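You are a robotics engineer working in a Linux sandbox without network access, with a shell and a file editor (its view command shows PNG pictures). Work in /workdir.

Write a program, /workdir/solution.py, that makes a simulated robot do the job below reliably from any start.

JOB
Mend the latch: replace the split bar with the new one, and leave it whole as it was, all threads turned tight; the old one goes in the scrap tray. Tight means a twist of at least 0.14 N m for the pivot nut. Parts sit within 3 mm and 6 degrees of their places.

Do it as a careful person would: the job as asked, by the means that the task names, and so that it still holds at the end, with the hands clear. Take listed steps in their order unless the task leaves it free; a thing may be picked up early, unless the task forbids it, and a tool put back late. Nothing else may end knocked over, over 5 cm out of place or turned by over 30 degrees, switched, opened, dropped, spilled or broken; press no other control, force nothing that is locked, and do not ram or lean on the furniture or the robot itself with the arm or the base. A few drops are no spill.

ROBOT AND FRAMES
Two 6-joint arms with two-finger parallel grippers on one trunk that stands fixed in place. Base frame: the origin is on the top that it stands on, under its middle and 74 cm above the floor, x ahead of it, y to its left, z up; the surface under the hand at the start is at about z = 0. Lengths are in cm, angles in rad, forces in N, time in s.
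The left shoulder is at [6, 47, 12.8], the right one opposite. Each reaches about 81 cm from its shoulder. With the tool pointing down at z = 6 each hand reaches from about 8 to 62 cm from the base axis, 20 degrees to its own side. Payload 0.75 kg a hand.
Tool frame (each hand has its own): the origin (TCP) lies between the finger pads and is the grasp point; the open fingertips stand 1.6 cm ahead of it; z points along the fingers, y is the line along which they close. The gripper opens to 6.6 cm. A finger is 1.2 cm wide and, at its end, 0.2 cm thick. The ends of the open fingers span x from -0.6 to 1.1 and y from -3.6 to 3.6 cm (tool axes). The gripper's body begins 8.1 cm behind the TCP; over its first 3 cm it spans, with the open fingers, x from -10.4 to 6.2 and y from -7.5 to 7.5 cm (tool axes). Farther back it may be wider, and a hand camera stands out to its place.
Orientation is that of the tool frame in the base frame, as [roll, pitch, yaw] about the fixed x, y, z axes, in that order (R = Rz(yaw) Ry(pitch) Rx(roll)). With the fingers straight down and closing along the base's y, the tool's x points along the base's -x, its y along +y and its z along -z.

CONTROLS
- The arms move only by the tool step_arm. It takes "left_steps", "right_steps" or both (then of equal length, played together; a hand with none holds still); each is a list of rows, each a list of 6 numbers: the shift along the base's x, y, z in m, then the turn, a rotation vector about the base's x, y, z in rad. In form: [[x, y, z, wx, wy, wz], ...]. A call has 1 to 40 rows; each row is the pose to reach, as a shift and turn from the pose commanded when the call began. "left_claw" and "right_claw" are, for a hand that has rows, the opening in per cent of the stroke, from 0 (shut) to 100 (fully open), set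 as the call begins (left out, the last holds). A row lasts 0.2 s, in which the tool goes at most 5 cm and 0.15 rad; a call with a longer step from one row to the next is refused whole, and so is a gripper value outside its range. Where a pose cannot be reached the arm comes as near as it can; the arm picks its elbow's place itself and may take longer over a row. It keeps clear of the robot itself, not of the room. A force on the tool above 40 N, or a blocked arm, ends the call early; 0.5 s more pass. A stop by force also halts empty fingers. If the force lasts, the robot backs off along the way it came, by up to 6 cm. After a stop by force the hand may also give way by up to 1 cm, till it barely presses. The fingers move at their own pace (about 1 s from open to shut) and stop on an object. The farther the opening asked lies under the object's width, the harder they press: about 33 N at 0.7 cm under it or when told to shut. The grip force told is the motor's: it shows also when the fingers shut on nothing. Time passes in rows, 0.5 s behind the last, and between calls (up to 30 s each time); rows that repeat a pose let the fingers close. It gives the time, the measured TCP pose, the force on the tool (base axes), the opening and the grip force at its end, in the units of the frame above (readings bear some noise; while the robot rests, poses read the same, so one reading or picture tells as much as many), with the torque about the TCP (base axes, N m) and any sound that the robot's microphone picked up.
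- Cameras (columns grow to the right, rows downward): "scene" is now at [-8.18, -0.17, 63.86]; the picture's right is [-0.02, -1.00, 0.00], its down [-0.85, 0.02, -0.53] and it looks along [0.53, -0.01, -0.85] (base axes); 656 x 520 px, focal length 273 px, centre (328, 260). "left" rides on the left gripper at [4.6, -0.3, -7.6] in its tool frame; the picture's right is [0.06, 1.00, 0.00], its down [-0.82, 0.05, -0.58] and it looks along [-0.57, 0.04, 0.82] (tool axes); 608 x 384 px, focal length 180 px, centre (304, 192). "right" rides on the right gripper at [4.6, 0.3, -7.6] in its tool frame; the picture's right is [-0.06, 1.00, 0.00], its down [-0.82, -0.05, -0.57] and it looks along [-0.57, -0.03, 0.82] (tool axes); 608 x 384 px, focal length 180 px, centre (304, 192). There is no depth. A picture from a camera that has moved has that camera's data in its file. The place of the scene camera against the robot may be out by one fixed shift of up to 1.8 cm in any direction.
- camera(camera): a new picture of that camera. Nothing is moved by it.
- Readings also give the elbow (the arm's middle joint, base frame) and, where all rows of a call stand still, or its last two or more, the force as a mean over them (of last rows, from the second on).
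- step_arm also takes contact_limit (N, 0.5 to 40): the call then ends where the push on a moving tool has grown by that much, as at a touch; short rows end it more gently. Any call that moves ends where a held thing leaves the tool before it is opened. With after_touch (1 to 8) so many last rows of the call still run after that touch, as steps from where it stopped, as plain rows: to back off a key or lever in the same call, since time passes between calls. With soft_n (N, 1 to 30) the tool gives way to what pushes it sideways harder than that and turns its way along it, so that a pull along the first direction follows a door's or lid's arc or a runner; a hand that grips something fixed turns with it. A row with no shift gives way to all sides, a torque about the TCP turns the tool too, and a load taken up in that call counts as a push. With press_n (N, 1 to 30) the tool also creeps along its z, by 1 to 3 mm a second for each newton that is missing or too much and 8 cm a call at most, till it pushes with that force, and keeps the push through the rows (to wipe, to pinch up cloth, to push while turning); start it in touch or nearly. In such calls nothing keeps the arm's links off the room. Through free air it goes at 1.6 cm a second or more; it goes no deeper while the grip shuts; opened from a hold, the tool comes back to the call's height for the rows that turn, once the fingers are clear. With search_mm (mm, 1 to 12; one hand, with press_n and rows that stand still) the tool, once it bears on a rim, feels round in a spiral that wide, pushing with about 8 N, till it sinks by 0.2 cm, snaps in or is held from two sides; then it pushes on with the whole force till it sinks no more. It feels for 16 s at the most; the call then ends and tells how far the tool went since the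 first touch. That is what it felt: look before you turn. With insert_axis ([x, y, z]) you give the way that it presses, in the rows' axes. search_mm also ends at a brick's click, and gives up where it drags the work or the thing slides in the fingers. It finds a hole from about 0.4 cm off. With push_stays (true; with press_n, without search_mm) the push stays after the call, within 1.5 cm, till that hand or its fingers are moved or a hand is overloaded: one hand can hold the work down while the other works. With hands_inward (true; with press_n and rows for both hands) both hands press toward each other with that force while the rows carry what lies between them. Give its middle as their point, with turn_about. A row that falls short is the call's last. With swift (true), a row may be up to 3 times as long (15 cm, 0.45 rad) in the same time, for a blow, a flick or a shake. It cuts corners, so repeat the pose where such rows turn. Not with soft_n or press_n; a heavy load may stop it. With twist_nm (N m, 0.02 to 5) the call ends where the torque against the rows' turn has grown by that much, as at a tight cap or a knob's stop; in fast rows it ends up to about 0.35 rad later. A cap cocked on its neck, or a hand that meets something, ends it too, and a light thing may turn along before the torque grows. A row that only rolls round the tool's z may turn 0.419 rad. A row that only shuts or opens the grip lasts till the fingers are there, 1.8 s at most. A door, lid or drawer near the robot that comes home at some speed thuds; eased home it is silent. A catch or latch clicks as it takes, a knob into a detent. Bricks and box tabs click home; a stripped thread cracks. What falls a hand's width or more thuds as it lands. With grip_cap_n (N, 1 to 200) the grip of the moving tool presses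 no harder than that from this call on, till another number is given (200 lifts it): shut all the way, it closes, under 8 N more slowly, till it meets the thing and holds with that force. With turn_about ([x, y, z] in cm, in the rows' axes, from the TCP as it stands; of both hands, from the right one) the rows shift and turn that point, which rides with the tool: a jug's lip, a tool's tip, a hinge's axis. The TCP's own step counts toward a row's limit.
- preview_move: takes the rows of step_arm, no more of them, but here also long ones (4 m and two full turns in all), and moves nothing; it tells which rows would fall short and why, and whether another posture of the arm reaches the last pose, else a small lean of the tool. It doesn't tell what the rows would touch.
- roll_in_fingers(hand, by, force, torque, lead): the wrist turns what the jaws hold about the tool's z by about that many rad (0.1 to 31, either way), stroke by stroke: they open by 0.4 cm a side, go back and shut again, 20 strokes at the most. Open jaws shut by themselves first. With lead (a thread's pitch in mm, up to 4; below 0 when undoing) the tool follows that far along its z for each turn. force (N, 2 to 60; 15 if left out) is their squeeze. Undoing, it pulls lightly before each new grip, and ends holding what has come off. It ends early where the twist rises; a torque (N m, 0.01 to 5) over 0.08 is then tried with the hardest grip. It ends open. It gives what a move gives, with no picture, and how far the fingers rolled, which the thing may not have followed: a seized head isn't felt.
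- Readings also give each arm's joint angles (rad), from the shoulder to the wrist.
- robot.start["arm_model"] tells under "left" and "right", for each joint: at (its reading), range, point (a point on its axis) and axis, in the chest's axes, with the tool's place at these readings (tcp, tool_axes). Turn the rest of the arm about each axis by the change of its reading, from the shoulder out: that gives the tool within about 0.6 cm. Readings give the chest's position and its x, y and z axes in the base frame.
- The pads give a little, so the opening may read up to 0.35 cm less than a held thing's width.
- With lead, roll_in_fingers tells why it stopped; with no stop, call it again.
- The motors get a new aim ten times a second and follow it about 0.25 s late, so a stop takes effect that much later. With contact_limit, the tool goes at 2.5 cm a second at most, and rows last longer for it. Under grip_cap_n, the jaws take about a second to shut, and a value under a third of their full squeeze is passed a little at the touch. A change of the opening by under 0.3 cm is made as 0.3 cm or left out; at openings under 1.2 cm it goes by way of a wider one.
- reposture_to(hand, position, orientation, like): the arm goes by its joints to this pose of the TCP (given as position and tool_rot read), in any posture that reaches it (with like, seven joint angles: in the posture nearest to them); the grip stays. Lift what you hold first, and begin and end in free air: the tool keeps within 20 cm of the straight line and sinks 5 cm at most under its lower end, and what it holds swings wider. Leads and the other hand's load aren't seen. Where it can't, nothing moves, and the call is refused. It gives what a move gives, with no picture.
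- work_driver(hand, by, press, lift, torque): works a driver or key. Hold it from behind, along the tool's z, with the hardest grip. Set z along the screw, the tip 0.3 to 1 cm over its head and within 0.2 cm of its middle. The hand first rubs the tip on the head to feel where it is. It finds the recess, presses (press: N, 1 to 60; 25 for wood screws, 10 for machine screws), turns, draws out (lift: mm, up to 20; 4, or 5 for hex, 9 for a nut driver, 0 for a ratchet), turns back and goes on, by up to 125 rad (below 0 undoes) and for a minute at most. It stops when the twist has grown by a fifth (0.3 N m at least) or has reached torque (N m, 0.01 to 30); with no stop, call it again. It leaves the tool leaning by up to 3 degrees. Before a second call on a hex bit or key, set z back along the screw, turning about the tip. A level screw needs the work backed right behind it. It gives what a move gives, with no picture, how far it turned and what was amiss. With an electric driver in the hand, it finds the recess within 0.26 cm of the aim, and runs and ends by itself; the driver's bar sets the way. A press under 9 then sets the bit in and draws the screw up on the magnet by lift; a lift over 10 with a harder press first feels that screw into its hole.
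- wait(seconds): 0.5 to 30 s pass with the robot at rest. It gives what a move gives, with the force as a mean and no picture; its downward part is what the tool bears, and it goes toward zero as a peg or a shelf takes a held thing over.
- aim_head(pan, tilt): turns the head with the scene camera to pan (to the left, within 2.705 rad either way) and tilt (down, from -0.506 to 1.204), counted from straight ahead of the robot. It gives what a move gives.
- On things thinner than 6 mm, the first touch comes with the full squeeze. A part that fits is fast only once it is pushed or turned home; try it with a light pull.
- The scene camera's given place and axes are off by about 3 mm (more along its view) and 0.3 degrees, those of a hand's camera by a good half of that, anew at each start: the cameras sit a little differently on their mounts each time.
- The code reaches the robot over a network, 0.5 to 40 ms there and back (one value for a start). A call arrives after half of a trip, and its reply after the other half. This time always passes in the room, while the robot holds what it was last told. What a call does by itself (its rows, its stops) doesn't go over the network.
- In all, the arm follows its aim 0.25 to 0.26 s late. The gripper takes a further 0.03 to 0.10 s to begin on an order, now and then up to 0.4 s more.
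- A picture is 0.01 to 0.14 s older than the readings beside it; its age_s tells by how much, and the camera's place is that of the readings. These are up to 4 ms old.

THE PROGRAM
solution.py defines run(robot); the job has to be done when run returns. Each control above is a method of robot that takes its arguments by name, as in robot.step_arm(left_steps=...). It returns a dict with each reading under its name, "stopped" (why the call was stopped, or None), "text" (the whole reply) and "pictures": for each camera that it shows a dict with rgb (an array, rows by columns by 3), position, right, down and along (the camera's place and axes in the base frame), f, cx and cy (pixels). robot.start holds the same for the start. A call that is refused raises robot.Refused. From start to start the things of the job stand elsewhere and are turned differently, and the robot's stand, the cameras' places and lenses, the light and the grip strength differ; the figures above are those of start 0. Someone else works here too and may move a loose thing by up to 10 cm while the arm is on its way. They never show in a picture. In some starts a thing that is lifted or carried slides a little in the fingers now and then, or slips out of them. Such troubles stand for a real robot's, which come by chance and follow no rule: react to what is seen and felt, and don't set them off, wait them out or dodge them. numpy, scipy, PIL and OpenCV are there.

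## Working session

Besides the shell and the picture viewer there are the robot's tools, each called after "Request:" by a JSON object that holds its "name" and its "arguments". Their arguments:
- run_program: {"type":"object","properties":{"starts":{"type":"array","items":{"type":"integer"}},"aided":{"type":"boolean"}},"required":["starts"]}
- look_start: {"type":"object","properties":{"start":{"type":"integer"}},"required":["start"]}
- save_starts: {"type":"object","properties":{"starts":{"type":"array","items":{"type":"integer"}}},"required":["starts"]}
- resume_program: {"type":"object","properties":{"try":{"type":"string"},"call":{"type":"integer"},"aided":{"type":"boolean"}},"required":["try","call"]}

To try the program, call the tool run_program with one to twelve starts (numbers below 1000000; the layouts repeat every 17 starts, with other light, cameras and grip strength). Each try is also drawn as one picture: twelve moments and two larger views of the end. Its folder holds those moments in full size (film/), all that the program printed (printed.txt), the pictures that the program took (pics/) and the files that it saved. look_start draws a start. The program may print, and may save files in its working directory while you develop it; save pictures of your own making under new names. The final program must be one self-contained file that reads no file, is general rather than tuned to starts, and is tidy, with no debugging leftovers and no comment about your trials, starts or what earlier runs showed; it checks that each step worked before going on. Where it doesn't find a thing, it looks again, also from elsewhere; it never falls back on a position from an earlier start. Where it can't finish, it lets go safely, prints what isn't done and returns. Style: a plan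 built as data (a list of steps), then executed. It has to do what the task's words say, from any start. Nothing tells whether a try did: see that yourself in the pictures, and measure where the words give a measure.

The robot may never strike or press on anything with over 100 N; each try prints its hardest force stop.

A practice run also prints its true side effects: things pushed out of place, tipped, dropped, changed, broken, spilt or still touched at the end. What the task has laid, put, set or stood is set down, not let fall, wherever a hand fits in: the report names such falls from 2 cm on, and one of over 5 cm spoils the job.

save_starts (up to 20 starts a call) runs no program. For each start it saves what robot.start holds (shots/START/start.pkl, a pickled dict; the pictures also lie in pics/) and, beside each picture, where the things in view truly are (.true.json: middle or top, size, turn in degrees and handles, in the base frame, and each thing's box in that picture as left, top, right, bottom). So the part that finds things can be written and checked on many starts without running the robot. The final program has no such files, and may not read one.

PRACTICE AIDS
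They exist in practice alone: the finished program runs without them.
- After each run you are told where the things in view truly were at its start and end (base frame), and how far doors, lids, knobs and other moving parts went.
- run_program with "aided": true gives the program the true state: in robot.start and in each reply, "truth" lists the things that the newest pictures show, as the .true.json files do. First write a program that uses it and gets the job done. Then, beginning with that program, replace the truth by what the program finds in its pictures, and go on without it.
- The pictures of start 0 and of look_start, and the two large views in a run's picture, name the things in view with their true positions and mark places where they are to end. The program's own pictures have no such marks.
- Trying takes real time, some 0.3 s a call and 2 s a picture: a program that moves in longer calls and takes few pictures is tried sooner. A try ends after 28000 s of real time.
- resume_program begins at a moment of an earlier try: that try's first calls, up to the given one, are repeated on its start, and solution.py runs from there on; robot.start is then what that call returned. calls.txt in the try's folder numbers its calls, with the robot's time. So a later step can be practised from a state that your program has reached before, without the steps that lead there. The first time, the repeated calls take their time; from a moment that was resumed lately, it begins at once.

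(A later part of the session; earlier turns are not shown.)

```bash
cd /workdir && cat src/c_vision.py
```

```text
# ---------------------------------------------------------------- vision

class Picture:
    """A picture and its camera, whose axes are right, down and along."""

    def __init__(self, data, camera=None):
        self.rgb = data["rgb"].astype(np.float32) + 6
        self.size = np.array(self.rgb.shape[1::-1])
        self.f = data["f"]
        self.middle = np.array([data["cx"], data["cy"]]) - 0.5
        axes = np.column_stack([data["right"], data["down"], data["along"]])
        self.camera = camera if camera is not None else pose(
            data["position"], Rotation.from_matrix(axes).as_matrix())
        self.smooth = cv2.GaussianBlur(self.rgb, (0, 0), 0.8)
        self.cache = {}

    def project(self, points):
        local = (points - self.camera[:3, 3]) @ self.camera[:3, :3]
        depth = np.maximum(local[..., 2:], 0.5)
        return self.middle + self.f * local[..., :2] / depth, depth[..., 0]

    def rays(self, pixels):
        local = np.column_stack([(pixels - self.middle) / self.f, np.ones(len(pixels))])
        return local @ self.camera[:3, :3].T

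    def inside(self, pixels, margin=4):
        return np.all((pixels > margin) & (pixels < self.size - 1 - margin), axis=-1)

    def slopes(self, blur):
        """Colour gradients and a dark-line response, about one for a unit step."""
        if blur not in self.cache:
            colours = cv2.GaussianBlur(tones(self.smooth), (0, 0), blur)
            gain = 2.5 * np.hypot(blur, 1.2)
            slopes = [cv2.Sobel(colours, cv2.CV_32F, *order, ksize=3) * (gain / 8)
                      for order in ((1, 0), (0, 1))]
            line = cv2.Laplacian(colours[..., 0], cv2.CV_32F) * (gain ** 3 / 6)
            self.cache[blur] = np.dstack(slopes + [line])
        return self.cache[blur]


def tones(rgb):
    red, green, blue = np.moveaxis(np.log(rgb), -1, 0)
    return np.stack([(red + green + blue) / 3, red - green, green - blue], -1)


def sample(image, pixels):
    grid = pixels.astype(np.float32)
    return cv2.remap(image, grid[..., 0], grid[..., 1], cv2.INTER_LINEAR,
                     borderMode=cv2.BORDER_REPLICATE)


def cast(picture, pixels, things):
    """Depth and expected colour at these pixels; things are (model, pose) pairs."""
    rays = picture.rays(pixels)
    depths = np.full(len(rays), np.inf)
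    colours = np.zeros((len(rays), 3))
    for model, place in things:
        origin = apply(inverse(place), picture.camera[:3, 3])
        local = rays @ place[:3, :3]
        units = local / np.linalg.norm(local, axis=1, keepdims=True)
        for solid in model.solids:
            offset = solid.centre - origin
            near = np.flatnonzero(offset @ offset - (units @ offset) ** 2 < solid.radius ** 2)
            if not len(near):
                continue
            rate = local[near] @ solid.planes[:, :3].T
            rate[np.abs(rate) < 1e-9] = 1e-9
            reach = -(solid.planes[:, :3] @ origin + solid.planes[:, 3]) / rate
            entries = np.where(rate < 0, reach, -np.inf)
            entry, leave = entries.max(1), np.where(rate > 0, reach, np.inf).min(1)
            hit = (entry < leave) & (entry > 0) & (entry < depths[near])
            upward = solid.planes[entries.argmax(1)[hit], :3] @ place[2, :3]
            depths[near[hit]] = entry[hit]
            colours[near[hit]] = COLOURS[solid.colour] + np.outer(1 - np.maximum(upward, 0), SIDE_SHADE)
    return depths, colours


class Outline:
    """The visible edge points of a thing, each with the colour step expected across it."""

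    def __init__(self, picture, model, place, others):
        eye = apply(inverse(place), picture.camera[:3, 3])
        edges = np.concatenate([solid.edges for solid in model.solids])
        facing = np.einsum("nkj,nj->nk", edges[:, 2:], eye - edges[:, 0]) > 0
        sharp = np.einsum("nj,nj->n", edges[:, 2], edges[:, 3]) < 0.5
        keep = (facing[:, 0] != facing[:, 1]) | (facing.all(1) & sharp)
        local = np.concatenate([edges[keep, :2], model.seams])
        seam = np.arange(len(local)) >= keep.sum()
        points = apply(place, local[:, 0])
        pixels, depth = picture.project(points)
        along = picture.project(apply(place, local.sum(1)))[0] - pixels
        length = np.linalg.norm(along, axis=1) + 1e-9
        normal = along[:, ::-1] * (1, -1) / length[:, None]
        offsets = np.array([-5.0, -1.5, 1.5, 5.0])
        probes = pixels + offsets[:, None, None] * normal
        own, colours = cast(picture, probes.reshape(-1, 2), [(model, place)])
        rest, backdrop = cast(picture, probes.reshape(-1, 2), others)
        colours = np.where((own < rest)[:, None], colours, backdrop).reshape(4, -1, 3)
        slack = 0.15 + np.abs(offsets)[:, None] * 3 * depth / picture.f
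        hidden = (np.any(rest.reshape(4, -1) < depth - slack, axis=0)
                  | (cast(picture, pixels, [(model, place)])[0] < depth - 0.1))
        step, wide_step = (colours[[2, 3]] - colours[[1, 0]]) * CHANNEL_WEIGHT
        contrast = np.linalg.norm(step, axis=1)
        distinct = (contrast > 0.25) & (np.einsum("nk,nk->n", step, step + wide_step) > 0.4 * contrast)
        keep = picture.inside(pixels) & (depth > 1) & ~hidden & np.where(seam, contrast < 0.6, distinct)
        self.local, self.points, self.normal = local[keep, 0], points[keep], normal[keep]
        self.seam = seam[keep]
        self.weight = np.minimum(length[keep] / 5, 1)
        self.direction = step[keep] * CHANNEL_WEIGHT / np.maximum(contrast[keep, None], 0.25)
        self.direction[self.seam] = (1, 0, 0)
        self.contrast = np.where(seam, 0.3, np.clip(0.5 * contrast, 0.2, 0.35))[keep]

    def scores(self, picture, points, blur):
        """How well the picture bears out each of many placings of the points."""
        pixels = picture.project(points)[0]
        index = np.clip(np.rint(pixels), 0, picture.size - 1).astype(int)
        wanted = np.column_stack([self.direction * self.normal[:, :1],
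                                  self.direction * self.normal[:, 1:], np.zeros(len(self.seam))])
        wanted[self.seam] = (0, 0, 0, 0, 0, 0, 1)
        found = np.einsum("hnk,nk->hn", picture.slopes(blur)[index[..., 1], index[..., 0]],
                          (wanted / self.contrast[:, None]).astype(np.float32))
        found = np.tanh(np.maximum(found, -0.3)) * picture.inside(pixels, 0)
        return found @ self.weight / self.weight.sum()

    def measure(self, picture, pixels, reach):
        """The distance from each pixel to its edge along the normal, and that edge's strength.

        A shadow can turn the step in brightness round, so the step in hue also counts by itself.
        """
        offsets = np.arange(-reach - 2.5, reach + 2.6, 0.5)
        tangent = self.normal[:, ::-1] * (1, -1)
        line = pixels[:, None] + offsets[:, None] * self.normal[:, None]
        profile = sum(sample(picture.smooth, line + k * tangent[:, None]) for k in (-1.5, 0, 1.5))
        red, green, blue = np.moveaxis(profile / profile.mean(1, keepdims=True), -1, 0)
        light = (red + green + blue) / 3 * self.direction[:, :1]
        hue = (red - green) * self.direction[:, 1:2] + (green - blue) * self.direction[:, 2:]
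        step = hue[:, 6:-2] - hue[:, 2:-6] + np.maximum(light[:, 6:-2] - light[:, 2:-6], 0)
        seam = light[:, :-8] + light[:, 8:] - 2 * light[:, 4:-4]
        response = np.where(self.seam[:, None], seam, 1.7 * step) / self.contrast[:, None]
        before, middle, after = response[:, :-2], response[:, 1:-1], response[:, 2:]
        offsets = offsets[5:-5]
        merit = np.tanh(middle / 1.5) * np.exp(-0.5 * (offsets / reach) ** 2)
        merit[(middle < before) | (middle < after)] = 0
        rows, best = np.arange(len(pixels)), merit.argmax(1)
        before, middle, after = before[rows, best], middle[rows, best], after[rows, best]
        nudge = 0.25 * (after - before) / np.maximum(2 * middle - before - after, 1e-6)
        strength = np.where(merit[rows, best] > 0, np.clip((middle - 0.25) / 0.5, 0, 1), 0)
        return offsets[best] + np.clip(nudge, -0.5, 0.5), strength


class Fit:
    """A thing's pose in a picture. Support is the share of its outline that was found."""

    def __init__(self, place, support=0.0, extent=0.0):
        self.pose, self.support, self.extent = place, support, extent

    @property
    def merit(self):
        """The support, less a little where it rests on a short outline."""
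        return self.support - 0.8 / (self.extent + 1)


def share(slope, borne, weight):
    """The share of an outline that is borne out, with extra weight on its weakest direction."""
    overall = borne.sum() / weight.sum()
    units = slope / (np.linalg.norm(slope, axis=1, keepdims=True) + 1e-9)
    found = (units.T * borne) @ units + 2 * overall * np.eye(2)
    wanted = (units.T * weight) @ units + 2 * np.eye(2)
    return 0.7 * overall + 0.3 * np.linalg.eigvals(np.linalg.solve(wanted, found)).real.min()


def fit(picture, model, guess, pivot, spread, others=(), carried=()):
    """Lay a model over a picture.

    The guess may be off by `spread`: shifts along and turns about the axes of
    the pose `pivot`. `others` stay where they are; `carried` move with the model.
    """
    spread = np.asarray(spread, float)

    def motion(change):
        return pivot @ pose(change[:3], rotation(change[3:])) @ inverse(pivot)

    def trace(change):
        move = motion(change)
        return Outline(picture, model, move @ guess,
                       list(others) + [(thing, move @ place) for thing, place in carried])

    def placings(outline, changes):
        points = apply(inverse(pivot) @ guess, outline.local)
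        moved = points @ rotation(changes[:, 3:]).transpose(0, 2, 1) + changes[:, None, :3]
        return apply(pivot, moved)

    def refine(change, reaches):
        for reach in reaches:
            outline = trace(change)
            if outline.weight.sum() < 4:
                return Fit(guess), -1.0
            nudged = change + np.vstack([np.zeros(6), np.eye(6) * 1e-4])
            pixels = picture.project(placings(outline, nudged))[0]
            slope = np.einsum("knj,nj->nk", pixels[1:] - pixels[0], outline.normal) / 1e-4
            distance, strength = outline.measure(picture, pixels[0], reach)
            step = np.zeros(6)
            for scale in (reach, reach / 2, reach / 3, reach / 4):
                miss = distance - slope @ step
                weight = outline.weight * strength / (1 + (miss / scale) ** 2) ** 2 / 1.5
                certainty = slope.T @ (slope * weight[:, None]) + np.diag(spread ** -2)
                step = np.linalg.solve(certainty, slope.T @ (weight * distance) - change / spread ** 2)
            change = change + step
        borne = outline.weight * strength * np.exp(-(miss / 1.5) ** 4)
        result = Fit(motion(change) @ guess, share(slope[:, :2], borne, outline.weight), borne.sum())
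        result.change = change; result.debug = (outline, pixels[0], distance, strength, miss)
        return result, result.support - 0.004 * np.sum((change / spread) ** 2)

    starts = [np.zeros(6)]
    outline = trace(starts[0])
    if outline.weight.sum() >= 4:
        random = np.random.default_rng(0)
        changes = random.normal(size=(1500, 6)) * spread
        for blur, width in ((5, 0.4), (3.5, 0.2), (2, 0.1), (1, 0)):
            scores = (outline.scores(picture, placings(outline, changes), blur)
                      - 0.004 * np.sum((changes / spread) ** 2, axis=1))
            best = changes[np.argsort(-scores)[:25]]
            changes = np.vstack([best, np.repeat(best, 30, axis=0)
                                 + random.normal(size=(750, 6)) * spread * width])
        starts.append(best[0])
    return max((refine(start, (6, 4, 3, 2.5)) for start in starts), key=lambda pair: pair[1])[0]


def hole_support(picture, model, place, hole, others):
    """What the spot for a part's hole adds to a fit: it must be darker than the wood round it."""
    angles = np.arange(12) * np.pi / 6
    rings = [(r * np.cos(a), r * np.sin(a), 0) for r in (0.15, 0.4, 1) for a in angles]
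    pixels, depth = picture.project(apply(place @ pose(hole), rings))
    hidden = cast(picture, pixels, [(model, place), *others])[0] < depth - 0.3
    if hidden.any() or not picture.inside(pixels).all():
        return 0.0
    light = tones(sample(picture.smooth, pixels[None]))[0, :, 0]
    return 0.06 if np.median(light[24:]) - np.sort(light[:24])[3] > 0.3 else -0.25


def tinge_support(picture, model, place, others):
    """What a walnut part's area adds to a fit: the wood's tinge must fill it, and no more."""
    pixels = picture.project(apply(place, model.corners))[0]
    margin = 0.15 * np.ptp(pixels, axis=0).min()
    grid = np.dstack(np.meshgrid(*np.linspace(pixels.min(0) - margin, pixels.max(0) + margin, 40).T))
    grid = grid[picture.inside(grid)]
    drawn = cast(picture, grid, [(model, place), *others])[1] @ WALNUT_MIX[:, 1]
    if len(grid) < 100 or not np.ptp(drawn):
        return -1.0
    return np.corrcoef(drawn, tones(sample(picture.smooth, grid[None]))[0] @ WALNUT_MIX[:, 1])[0, 1] - 0.8


CELL = 0.45
BENCH = np.stack(np.meshgrid(np.arange(-4, 62, CELL), np.arange(-62, 48, CELL), indexing="ij"), -1)


def candidates(picture, model, resting, others, carried, near):
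    """The best matches of a thing's drawing with the bench seen from above, as (x, y, yaw).

    `resting` is the thing's pose when it lies centred on the origin; `near` is a likely pose or None.
    """
    def plane(points):
        return picture.project(np.dstack([points, np.full(points.shape[:2], 2.0)]))

    def total(image, kernel):
        return cv2.filter2D(image, -1, kernel, borderType=cv2.BORDER_CONSTANT)

    pixels, depth = plane(BENCH)
    depths, expected = cast(picture, pixels.reshape(-1, 2), others)
    in_front = binary_dilation(depths.reshape(depth.shape) < 0.6 * depth, iterations=2)
    seen = picture.inside(pixels) & (depth > 1) & ~in_front
    if seen.sum() < 500:
        return
    colours = tones(sample(picture.smooth, pixels)) - expected.reshape(*depth.shape, 3)
    mix = WALNUT_MIX if model.solids[0].colour == "walnut" else np.diag(CHANNEL_WEIGHT)
    colours = (colours - np.median(colours[seen], axis=0)) * seen[..., None] @ mix
    layers = np.moveaxis(colours, -1, 0).astype(np.float32)
    energy = np.sum(layers ** 2, axis=0)

    half = np.abs(apply(resting, model.corners)).max(0)[:2]
    reach = int(norm(half + 2) / CELL)
    offsets = np.moveaxis(np.mgrid[-reach:reach + 1, -reach:reach + 1], 0, -1) * CELL
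    middle = np.array([28.0, 0.0]) if near is None else near[:2, 3]
    yaws = np.linspace(0, 2 * np.pi, 4 * int(np.clip(1.3 * half.max(), 3, 15)), endpoint=False)
    scores = []
    for yaw in yaws:
        window = (np.abs(offsets @ flat(0, 0, 0, yaw)[:2, :2]) < half + 2).all(-1)
        place = flat(*middle, 0, yaw) @ resting
        things = [(model, place)] + [(thing, place @ seat) for thing, seat in carried]
        drawing = np.zeros(window.shape + (3,))
        drawing[window] = cast(picture, plane(middle + offsets)[0][window], things)[1]
        drawing = cv2.GaussianBlur(drawing, (0, 0), 1) @ mix
        drawing = (drawing - drawing[window].mean(0)) * window[..., None]
        mean = window / window.sum()
        spread = total(energy, mean) - sum(total(layer, mean) ** 2 for layer in layers)
        match = sum(total(layer, drawing[..., k] / window.sum()) for k, layer in enumerate(layers))
        scores.append(2 * match / (spread + np.sum(drawing ** 2) / window.sum()))
    best, choice = np.max(scores, axis=0), np.argmax(scores, axis=0)
    if near is not None:
        best /= 1 + (np.linalg.norm(BENCH - middle, axis=-1) / 18) ** 2
    for _ in range(3):
        cell = np.unravel_index(best.argmax(), best.shape)
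        if best[cell] < 0.1:
            return
        yield (*BENCH[cell], yaws[choice[cell]])
        best[np.linalg.norm(BENCH - BENCH[cell], axis=-1) < max(half.max() / 2, 2.5)] = 0
```

```bash
cd /workdir && cat src/d_arms.py src/e_bench.py
```

```text
# ---------------------------------------------------------------- arms

JOINTS = [0, 1, 3, 4, 5, 6]
PLAY = np.array([0.0045, 0.011, 0.007, 0.0015, 0.002, 0.0045])  # lag of each joint under friction
SAG = -0.021  # the tool's pitch lags its command by this much under gravity
STROKE = 6.6
WRIST_LENGTH = 20.0
FULL_REACH = 58.5
ROLL_LIMIT = 2.85
BEARING = 7.0  # N: an upright force over this is more than the joints' friction


class Mishap(Exception):
    """Something went otherwise than planned."""


def downward(x, y, z, yaw):
    """A tool pose with the fingers down; at yaw 0 the hand's camera is on the -x side."""
    return flat(x, y, z, yaw) @ pose(rotation=np.diag([-1.0, 1.0, -1.0]))


def leans(tool):
    return tilt(tool) < 150 * DEG


def difference(goal, start):
    return np.concatenate([goal[:3, 3] - start[:3, 3], rotvec(goal @ inverse(start))])


def displaced(frame, change):
    return pose(frame[:3, 3] + change[:3], rotation(change[3:]) @ frame[:3, :3])


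class Hand:
    """One arm. Poses given to it are true ones: `error` leads from the read pose to the true."""

    def __init__(self, robot, name):
        self.robot, self.name = robot, name
        self.side = 1 if name == "left" else -1
        self.model = robot.start["arm_model"][name]
        self.chest = pose(robot.start["chest position"], np.transpose(robot.start["chest axes"]))
        self.shoulder = apply(self.chest, self.model["point"][1])
        self.note(robot.start)
        self.mount = inverse(self.read) @ Picture(robot.start["pictures"][name]).camera
        self.mount_error = np.zeros(3)
        self.error = np.zeros(6)
        self.sighted = False
        self.slack = np.zeros(6)
        self.held = self.hold = None
        self.pops = 0  # push fits heard to come loose, less those heard to snap home

    def note(self, reply):
        self.read = pose(reply[self.name + "_position"],
                         Rotation.from_euler("xyz", reply[self.name + "_tool_rot"]).as_matrix())
        self.angles = np.array(reply[self.name + "_joint angles"])[JOINTS]
        self.width = reply[self.name + "_width"]
        self.force = np.array(reply[self.name + "_wrist_force"])
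        self.torque = np.array(reply[self.name + "_ft_torque"])

    @property
    def tool(self):
        return displaced(self.read, self.error)

    @property
    def camera(self):
        return self.tool @ shifted(self.mount, self.mount_error)

    @property
    def emptied(self):
        return self.held is not None and self.width < 1.2

    def picture(self):
        picture = Picture(self.robot.camera(camera=self.name)["pictures"][self.name])
        self.read = picture.camera @ inverse(self.mount)
        picture.camera = self.camera
        return picture

    def fingers(self):
        return [(model, self.tool @ pose((0, side * self.width / 2, 0)))
                for side, model in FINGERS.items()]

    def kinematics(self, angles):
        """The tool's pose and the Jacobian at these joint angles."""
        frame, axes, points = self.chest, [], []
        for joint, angle in zip(JOINTS, angles):
            axis, point = np.array(self.model["axis"][joint]), self.model["point"][joint]
            axes.append(frame[:3, :3] @ axis)
            points.append(apply(frame, point))
            frame = frame @ turned(np.eye(4), axis * (angle - self.model["at"][joint]), point)
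        tool = frame @ pose(self.model["tcp"], np.transpose(self.model["tool_axes"]))
        return tool, np.hstack([np.cross(axes, tool[:3, 3] - points), axes]).T

    def bearing(self, point):
        return np.arctan2(*(point - self.shoulder)[1::-1])

    def roll(self, tool):
        """How far the wrist is turned from its middle at this pose, seen from above."""
        return wrap(heading(tool) - np.pi - self.bearing(tool[:3, 3]))

    def strain(self, tool):
        """Zero for an easy pose, over one for a pose out of reach."""
        stretch = norm(apply(displaced(tool, -self.error), (0, 0, -WRIST_LENGTH)) - self.shoulder)
        return max(0, 1 + (stretch - FULL_REACH) / 8, 1 + (abs(self.roll(tool)) - ROLL_LIMIT) / 0.2)

    def path(self, start, goal, pivot=(0, 0, 0), stride=2.5, swing=0.12):
        """Poses that take a point of the tool straight to its goal, within the wrist's range."""
        spin = (self.roll(goal) - self.roll(start)
                + self.bearing(goal[:3, 3]) - self.bearing(start[:3, 3]))
        lean = rotvec(inverse(flat(0, 0, 0, spin)) @ goal @ inverse(start))
        origin = apply(start, pivot)
        shift = apply(goal, pivot) - origin
        angle = abs(spin) + norm(lean)
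        count = int(max((norm(shift) + angle * norm(pivot)) / stride, angle / swing)) + 1
        return [shifted(turned(turned(start, lean * part, origin), UP * spin * part, origin),
                        shift * part) for part in np.arange(1, count + 1) / count]

    @staticmethod
    def aim(tool, jacobian, slack):
        """The command under which the arm rests at this pose."""
        return displaced(tool, jacobian @ (slack * PLAY) + (0, 0, 0, *SAG * jacobian[3:, 4]))

    def command(self, rows, opening=None, **options):
        """Play rows of shifts and turns; tell why they were stopped, if so."""
        options[self.name + "_steps"] = (np.array(rows) / (100, 100, 100, 1, 1, 1)).tolist()
        if opening is not None:
            options[self.name + "_claw"] = float(np.clip(100 * opening / STROKE, 0, 100))
        reply, before = self.robot.step_arm(**options), self.angles
        self.note(reply)
        self.slack = np.where(np.abs(self.angles - before) > 0.3 * PLAY,
                              np.sign(self.angles - before), self.slack)
        heard = " ".join(line for line in reply["text"].splitlines() if "heard" in line)
        self.pops += heard.count("pop") - heard.count("snap")
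        if self.emptied:
            raise Mishap(f"the {self.held} slipped out of the {self.name} hand")
        return reply["stopped"]

    def follow(self, path, opening=None, **options):
        """Go through these poses, leading each joint by its play; tell why it stopped, if so."""
        while path:
            angles, slack = self.angles, self.slack
            model, jacobian = self.kinematics(angles)
            offset, aim = difference(self.read, model), self.aim(self.read, jacobian, slack)
            rows = []
            while path and len(rows) < 38 and not (rows and norm(rows[-1][3:]) > 2.8):
                goal, before = displaced(path.pop(0), -self.error), angles
                for _ in range(2):
                    change = np.linalg.solve(jacobian, difference(goal, displaced(model, offset)))
                    angles = angles + np.clip(change, -0.3, 0.3)
                    model, jacobian = self.kinematics(angles)
                slack = np.where(np.abs(angles - before) > 0.15 * PLAY, np.sign(angles - before), slack)
                rows.append(difference(self.aim(goal, jacobian, slack), aim))
            rows = self.eased(rows)
            stopped = self.command(rows + rows[-1:], opening, **options)
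            lag = (angles - self.angles) / PLAY
            self.slack = np.zeros(6) if stopped else np.clip(slack + lag, -1, 1)
            if stopped or norm(difference(goal, self.read)[:3]) > 4:
                return stopped or "it fell short"
        return None

    @staticmethod
    def eased(rows):
        """The rows with any step that is too long for one row cut down to size."""
        result, last = [], np.eye(4)
        for row in rows:
            step = difference(displaced(np.eye(4), row), last)
            last = displaced(last, step / max(1, norm(step[:3]) / 4.8, norm(step[3:]) / 0.148))
            result.append(difference(last, np.eye(4)))
        return result

    def move(self, goal, opening=None, stride=2.5, **options):
        return self.follow(self.path(self.tool, goal, stride=stride), opening, **options)

    def reposture(self, goal):
        """Go to a pose by the joints, in the posture that the arm began in."""
        self.note(self.robot.reposture_to(
            hand=self.name, position=goal[:3, 3].tolist(), like=self.model["at"],
            orientation=Rotation.from_matrix(goal[:3, :3]).as_euler("xyz").tolist()))

    def settle(self, goal, tolerance):
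        """Close in on a pose nearby, but without bearing down on anything."""
        for _ in range(5):
            if self.force[2] > BEARING:
                goal = raised(goal, self.tool[2, 3])
            miss = difference(goal, self.tool)
            if max(norm(miss[:3] * (1, 1, 0.6)), 8 * norm(miss[3:])) < tolerance:
                return
            if self.move(goal):
                raise Mishap(f"the {self.name} hand met something")

    def approach(self, goal):
        """Come down to a pose nearby, each time from the same side, so that friction repeats."""
        jacobian = self.kinematics(self.angles)[1]
        descent = np.linalg.solve(jacobian, (0, 0, -1, 0, 0, 0))
        sense = np.where(descent > 0, 1, -1)
        run_up = jacobian @ (-sense * np.maximum(1.2 * np.abs(descent), 4 * PLAY))
        for _ in range(5):
            change = difference(goal, self.tool) + jacobian @ ((sense - self.slack) * PLAY)
            self.command(self.eased([change + run_up * part
                                     for part in (1, 1, 1, 0.7, 0.4, 0.2, 0.05, 0, 0)]))
            self.slack = sense
            miss = difference(goal, self.tool)
            if max(norm(miss[:3] * (1, 1, 0.6)), 15 * norm(miss[3:])) < 0.14:
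                return

    def lower(self, goal, beyond, force):
        """Go down to a pose, and beyond it till something is touched; tell the height over the pose.

        A stop on the way may be no more than the joints' friction turning round, so it is tried again.
        """
        for _ in range(3):
            stopped = self.move(shifted(goal, -UP * beyond), stride=0.5, contact_limit=force)
            height = (self.tool - goal)[2, 3]
            if not stopped or height < 0.4:
                break
        return height

    def shove(self, direction, reach):
        """Push sideways and let off again with the wrist alone, which has the least friction."""
        wrist = self.kinematics(self.angles)[1][:, 3:5]
        row = wrist @ np.linalg.solve(wrist[:2], direction) * reach
        self.command([row * part for part in (0.2, 0.4, 0.6, 0.8, 1, 1, 0.5, 0.1)])

    def press(self, force, draw):
        """Push down with this force and let off; the soft arm would push outward, so it draws in."""
        row = np.append(rotation(UP * self.bearing(self.tool[:3, 3]))[:, 0] * draw, (0, 0, 0))
        self.command(np.outer(np.linspace(0, -1, 20), row), press_n=force, insert_axis=[0, 0, -1])
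        self.command(np.outer([0.3, 0.6, 0.8] + [1] * 5, row), press_n=1, insert_axis=[0, 0, -1])

    def jaws(self, opening, **options):
        self.command(np.zeros((1, 6)), opening, **options)

    def spin(self, angle, pace=0.4, **options):
        """Turn the last joint alone, anticlockwise from above; tell why it stopped, if so."""
        axis = -self.aim(self.read, self.kinematics(self.angles)[1], self.slack)[:3, 2]
        calls = int(abs(angle) / pace / 39) + 1
        count = int(abs(angle) / calls / pace) + 1
        rows = [[0, 0, 0, *(axis * angle / calls * (k + 1) / count)] for k in range(count)]
        for _ in range(calls):
            stopped = self.command(rows, **options)
            if stopped:
                return stopped
        return None

# ---------------------------------------------------------------- the bench and what lies on it

BOARD_TOP = 2.2
SEATS = {"old bar": flat(0, 0, BOARD_TOP), "new bar": flat(0, 0, BOARD_TOP),
         "staple": flat(0.62, -16, BOARD_TOP), "nut": flat(0, 0, 3.68)}
LEAST_OUTLINE = {"board": 60, "tray": 50, "old bar": 40, "new bar": 40, "staple": 18, "nut": 10}
HOLES = {"old bar": (0, 0, BAR_TOP), "new bar": (0, 0, BAR_TOP), "upturned nut": (0, 0, 2.5),
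         "upturned old bar": (0, 12, 4), "upturned new bar": (0, 12, 4)}
CONVINCING = 0.72
TRAVEL_HEIGHT = 11.0
HEAD_AIMS = [(0.0, 1.0), (0.4, 1.15), (-0.4, 1.15), (0.0, 0.8)]
LOOKOUTS = [(30, 10), (30, -10), (18, 25), (18, -25), (36, 30), (36, -30)]


def forms(name):
    """The names of a thing for all ways in which it may lie, upright first."""
    part = FALLEN[name].part if name in FALLEN else name
    return [part] + [form for form in FALLEN if FALLEN[form].part == part]


def small(name):
    return forms(name)[0] in ("nut", "staple")


def is_bar(name):
    return forms(name)[0] in BARS


def middle(name):
    """The pose of the middle of a thing's underside, in its own frame."""
    corners = MODELS[name].corners
    return flat(*(corners.min(0) + corners.max(0))[:2] / 2)


def turnings(name, place):
    """The poses in which a thing looks the same as in this one."""
    count = {"nut": 12, "staple": 2, "tray": 2}.get(name, 1)
    return [place @ flat(0, 0, 0, 2 * np.pi * k / count) for k in range(count)]


def nearest_turning(name, place, reference):
    return min(turnings(name, place), key=lambda one: norm(difference(one, reference)[3:]))


def resting_form(name, place):
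    """The form and pose in which a fallen part comes to rest on the bench, if let go in this pose."""
    part = FALLEN[name].part
    options = [(form, turning @ inverse(POSTURES.get(form, np.eye(4))))
               for form in forms(part) for turning in turnings(part, place @ POSTURES[name])]
    form, place = min(options, key=lambda option: tilt(option[1]))
    return form, flat(*place[:2, 3], 0, heading(place))


def levelled(name, place):
    """The pose without the slight lean that a thing can't have at rest, except along a bar."""
    spot = place @ middle(name)
    slope = pose(rotation=rotation((np.arcsin(spot[2, 1]) * is_bar(name), 0, 0)))
    level = flat(*spot[:3, 3], heading(spot)) @ slope @ inverse(middle(name))
    return level if norm(difference(level, place)[3:]) < 8 * DEG else place


def footprint(name, place, height=0.6, spacing=1.5):
    """Points all over a thing, at this height above its underside."""
    xs, ys = (np.linspace(low, high, int((high - low) / spacing) + 2) for low, high in
              zip(MODELS[name].corners.min(0)[:2], MODELS[name].corners.max(0)[:2]))
    return apply(place, [(x, y, height) for x in xs for y in ys])


def distances(points, things):
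    """About how far each point is from the things."""
    least = np.full(points.shape[:-1], np.inf)
    for model, place in things:
        local = apply(inverse(place), points)
        for solid in model.solids:
            least = np.minimum(least, (local @ solid.planes[:, :3].T + solid.planes[:, 3]).max(-1))
    return least


def clearance(points, things):
    return distances(points, things).min()


def dropped(name, spot, things):
    """The pose in which a part's middle comes to rest on the things, from a spot on the bench."""
    centred = inverse(middle(name))
    points = footprint(name, centred, 0, 0.6)
    levels = np.arange(0, 7, 0.1)[:, None]
    columns = points + levels[..., None] * UP
    blocked = distances(apply(spot, columns + 0.3 * UP), things) < 0.3
    underside = np.where(distances(columns, [(MODELS[name], centred)]) < 0.05, levels, np.inf).min(0)
    rise = (levels * blocked).max(0) - underside
    slopes = np.linspace(-0.3, 0.3, 31) if is_bar(name) else [0]
    height, slope = min(((rise - slope * points[:, 1]).max(), slope) for slope in slopes)
    return spot @ pose(UP * height, rotation((slope, 0, 0)))


def spreads(shift, rise, lean, yaw):
    return np.array([shift, shift, rise, lean * DEG, lean * DEG, yaw * DEG])


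def likelier(first, second):
    """The first fit, unless the picture bears out the second much better."""
    return second if second.support > first.support + 0.15 else first


class Bench:
    """Where things are believed to be, and the looking that keeps the belief true."""

    def __init__(self, robot):
        self.robot = robot
        self.hands = [Hand(robot, "left"), Hand(robot, "right")]
        self.places = {}
        self.last_seen = {}
        self.missed = []
        self.fitted = {"old bar", "staple", "nut"}
        self.scene_error = np.eye(4)

    def holder(self, name):
        return next((hand for hand in self.hands if hand.held == name), None)

    def place(self, name):
        hand = self.holder(name)
        return hand.tool @ hand.hold if hand else self.places[name]

    def on_board(self, name):
        """A part's pose in the board's frame."""
        return inverse(self.places["board"]) @ self.place(name)

    def unseated(self, name):
        """How far a part is from its seat: across, and upward."""
        miss = (self.on_board(name) - SEATS[name])[:3, 3]
        return norm(miss[:2]), miss[2]

    def things(self, *but):
        return [(MODELS[name], self.place(name)) for name in self.places if name not in but]

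    def forget(self, name):
        self.last_seen[forms(name)[0]] = self.places.pop(name) @ middle(name)
        self.fitted.discard(name)

    def park(self, hand):
        goal = downward(24, 36 * hand.side, 25, 0)
        if norm(difference(goal, hand.tool)[:3]) > 4:
            above = raised(hand.tool, TRAVEL_HEIGHT + 2)
            if hand.follow(hand.path(hand.tool, above) + hand.path(above, goal, stride=4)):
                hand.reposture(goal)
            if norm(difference(goal, hand.tool)[:3]) > 4:
                raise Mishap(f"the {hand.name} hand did not get back")

    def travel(self, hand, goal, opening=None):
        """Take the empty hand up, across and down to a pose, with the other one out of the way."""
        for other in self.hands:
            if other is not hand:
                self.park(other)
        corners = [hand.tool, raised(hand.tool, TRAVEL_HEIGHT), raised(goal, TRAVEL_HEIGHT), goal]
        path = [frame for a, b in zip(corners, corners[1:]) for frame in hand.path(a, b, stride=3.5)]
        if hand.follow(path, opening):
            self.park(hand)
            raise Mishap(f"the {hand.name} hand did not get through")

    # Checking what is expected in a hand's picture.

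    def sight_board(self, hand, picture):
        """Learn from the board where the hand truly is; tell whether the board was seen."""
        board = self.places["board"]
        with_hand = hand.fingers() + ([(MODELS[hand.held], self.place(hand.held))] if hand.held else [])
        searches = [(spreads(0.35, 0.3, 1.2, 1.2), 50)] if hand.sighted else []
        found = Fit(None)
        for spread, least_outline in searches + [(spreads(1.0, 0.8, 3, 3), 100)]:
            if found.support < 0.85:
                trial = fit(picture, MODELS["board"], board, pose(hand.tool[:3, 3]), spread,
                            with_hand, self.things("board", hand.held))
                found = likelier(found, trial) if trial.extent > least_outline else found
        if found.support < (0.55 if found.extent > 90 else 0.65):
            return False
        hand.error = difference(board @ inverse(found.pose) @ hand.tool, hand.read)
        hand.sighted = True
        picture.camera = hand.camera
        return True

    def sight_held(self, hand, picture):
        """Learn how the held part lies in the fingers; tell whether it was seen."""
        name = hand.held
        droop = 4 if is_bar(name) else 1
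        found = Fit(None)
        for spread in ((0.25, 0.15, 0.15, 0.8 * DEG, droop * DEG, 1 * DEG),
                       (0.9, 0.2, 0.6, 1.5 * DEG, (4 + droop) * DEG, 1.5 * DEG)):
            if found.support < 0.85:
                found = likelier(found, fit(picture, MODELS[name], self.place(name), hand.tool,
                                            spread, hand.fingers() + self.things(name)))
        if found.support < 0.5:
            return False
        hand.hold = inverse(hand.tool) @ found.pose
        return True

    def sight_part(self, hand, name, doubt=1.0):
        """Take a picture and learn where a loose thing lies; tell how far it was from the belief."""
        picture = hand.picture()
        rise, lean = (0.12, 0.5) if self.sight_board(hand, picture) else (0.5, 1.5)
        guess = levelled(name, self.places[name])
        pivot, others = guess @ middle(name), hand.fingers() + self.things(name)
        found = fit(picture, MODELS[name], guess, pivot,
                    spreads(0.7 * doubt, rise, lean, 3.5 * doubt), others)
        if found.support < 0.85:
            found = likelier(found, fit(picture, MODELS[name], guess, pivot,
                                        spreads(1.2, 0.8, 4, 6), others))
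        sure = 0.6 if name in self.fitted else 0.85 if small(name) else 0.8
        if found.support < sure and not leans(hand.tool):
            form, match = self.search(picture, name, hand, pivot)
            if form == name:
                found = likelier(found, match)
            elif match.support > max(found.support + 0.15, CONVINCING):
                self.forget(name)
                self.places[form] = match.pose
                raise Mishap(f"what seemed to be the {name} is the {form}")
        if found.support < 0.6:
            self.forget(name)
            raise Mishap(f"the {name} is not where it was")
        self.places[name] = nearest_turning(name, found.pose, guess)
        return np.linalg.norm(apply(self.places[name] - guess, MODELS[name].corners), axis=1).max()

    # Searching.

    def restings(self, picture, name, x, y, yaw):
        """Where a thing's middle may be that seems to lie here on the bench: on it, or on something."""
        eye = picture.camera[:3, 3]
        yield flat(x, y, 0, yaw)
        for level in (1.2, 2.2, 3.2, 4.2) if small(name) else (0, 1.2, 2.6, 4.2) if is_bar(name) else ():
            spot = flat(*(eye + ((x, y, 1) - eye) * (1 - level / (eye[2] - 1)))[:2], 0, yaw)
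            rest = dropped(name, spot, self.things(*forms(name)))
            if small(name) and rest[2, 3] > level - 0.6:
                yield raised(spot, level)
            elif is_bar(name) and abs(rest[2, 3] - level) < 0.9 and (level or tilt(rest)):
                yield rest

    def best_match(self, picture, name, hand=None, near=None):
        """The likeliest pose of a thing anywhere in a picture."""
        model, resting = MODELS[name], inverse(middle(name))
        others = self.things(*forms(name)) + (hand.fingers() if hand else [])
        riders = [(MODELS[part], SEATS[part]) for part in sorted(self.fitted) if name == "board"]
        spread = (spreads(1, 0.4, 8, 15) if small(name) else spreads(1, 0.5, 2, 4) if hand
                  else spreads(1, 1 if riders else 0.2, 0.4, 2))
        spread[4] += 8 * DEG * bool(is_bar(name) and near is not None)

        def better(best, pivot):
            found = fit(picture, model, pivot @ resting, pivot, spread, others,
                        [(part, pivot @ resting @ seat) for part, seat in riders])
            corners = picture.project(apply(found.pose, model.corners))[0]
            if (found.extent < LEAST_OUTLINE[forms(name)[0]] * (1 if hand else 0.4)
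                    or name in FALLEN and small(name) and not picture.inside(corners).all()
                    or np.median(distances(footprint(name, found.pose), others)) < 0):
                return best
            if name in HOLES:
                found.support += hole_support(picture, model, found.pose, HOLES[name], others)
            if small(name):
                found.support += tinge_support(picture, model, found.pose, others)
            return found if found.merit > best.merit else best

        best = Fit(None)
        headings = FALLEN[name].headings if name in FALLEN else 2 if name in ("board", *BARS) else 1
        for x, y, yaw in candidates(picture, model, resting, others, riders, near):
            for turn in np.linspace(0, 2 * np.pi, headings, endpoint=False):
                for pivot in self.restings(picture, name, x, y, yaw + turn):
                    best = better(best, pivot)
            if best.support > 0.85:
                break
        if name in BARS and best.support > 0:
            # A bar looks much alike when it is turned end for end about its knob or its middle.
            for pivot in [best.pose @ about @ flat(0, 0, 0, np.pi) @ inverse(about) @ middle(name)
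                          for about in (flat(*KNOB), middle(name))]:
                best = better(best, pivot)
        return best

    def search(self, picture, name, hand, near):
        """The likeliest of a thing's forms in a picture, and its fit; a missed grip counts against it."""
        fits = {form: self.best_match(picture, form, hand, near) for form in forms(name)}
        form = max(fits, key=lambda one:
                   fits[one].merit - 0.1 * (one in FALLEN) - 0.15 * self.missed.count(one))
        return form, fits[form]

    def overview(self, aim):
        """A picture from the head, with the empty hands out of the way."""
        for hand in self.hands:
            if not any(one.held for one in self.hands):
                self.park(hand)
        self.robot.aim_head(pan=aim[0], tilt=aim[1])
        picture = Picture(self.robot.camera(camera="scene")["pictures"]["scene"])
        picture.camera = self.scene_error @ picture.camera
        return picture

    def close_view(self, spot):
        """The nearer hand and its picture of the bench round a spot."""
        hand = self.hands[0 if spot[1] > 0 else 1]
        toward = np.array([*spot, 0]) - hand.shoulder * (1, 1, 0)
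        stand = hand.shoulder + toward * np.clip(norm(toward) + 2, 22, 50) / norm(toward)
        self.travel(hand, downward(*stand[:2], 20, hand.bearing(stand)), STROKE)
        picture = hand.picture()
        self.sight_board(hand, picture)
        return hand, picture

    def views(self, name):
        """Pictures from one place after another, each with the hand that took it."""
        busy = [hand for hand in self.hands if hand.held]
        if name in self.last_seen:
            spot = self.last_seen[name][:2, 3]
            yield (busy[0], busy[0].picture()) if busy else self.close_view(spot)
        for aim in HEAD_AIMS[:3]:
            yield None, self.overview(aim)
        for spot in [] if busy else LOOKOUTS:
            yield self.close_view(spot)

    def find(self, name):
        """Search for a thing, unless its place is known; tell in which of its forms it lies."""
        for form in forms(name):
            if form in self.places:
                return form
        near = self.last_seen.get(name)
        for hand, picture in self.views(name):
            form, found = self.search(picture, name, hand, near)
            if found.support > CONVINCING:
                self.places[form] = nearest_turning(form, found.pose, found.pose if near is None else near)
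                if form in SEATS and self.unseated(form)[0] < 0.5 and self.unseated(form)[1] < 2.2:
                    self.fitted.add(form)
                return form
        raise Mishap(f"the {name} is nowhere to be seen")

    def survey(self):
        """Find the latch board, which gives the frame for all else, then the tray and the new bar."""
        for aim in HEAD_AIMS:
            if "board" not in self.places:
                found = self.best_match(self.overview(aim), "board")
                if found.support > 0.7:
                    board = flat(*found.pose[:2, 3], 0, heading(found.pose))
                    self.scene_error = pose(-UP * found.pose[2, 3])
                    self.places = {"board": board,
                                   **{name: board @ SEATS[name] for name in sorted(self.fitted)}}
        if "board" not in self.places:
            raise Mishap("the latch is nowhere to be seen")
        self.find("tray")
        self.find("new bar")
```

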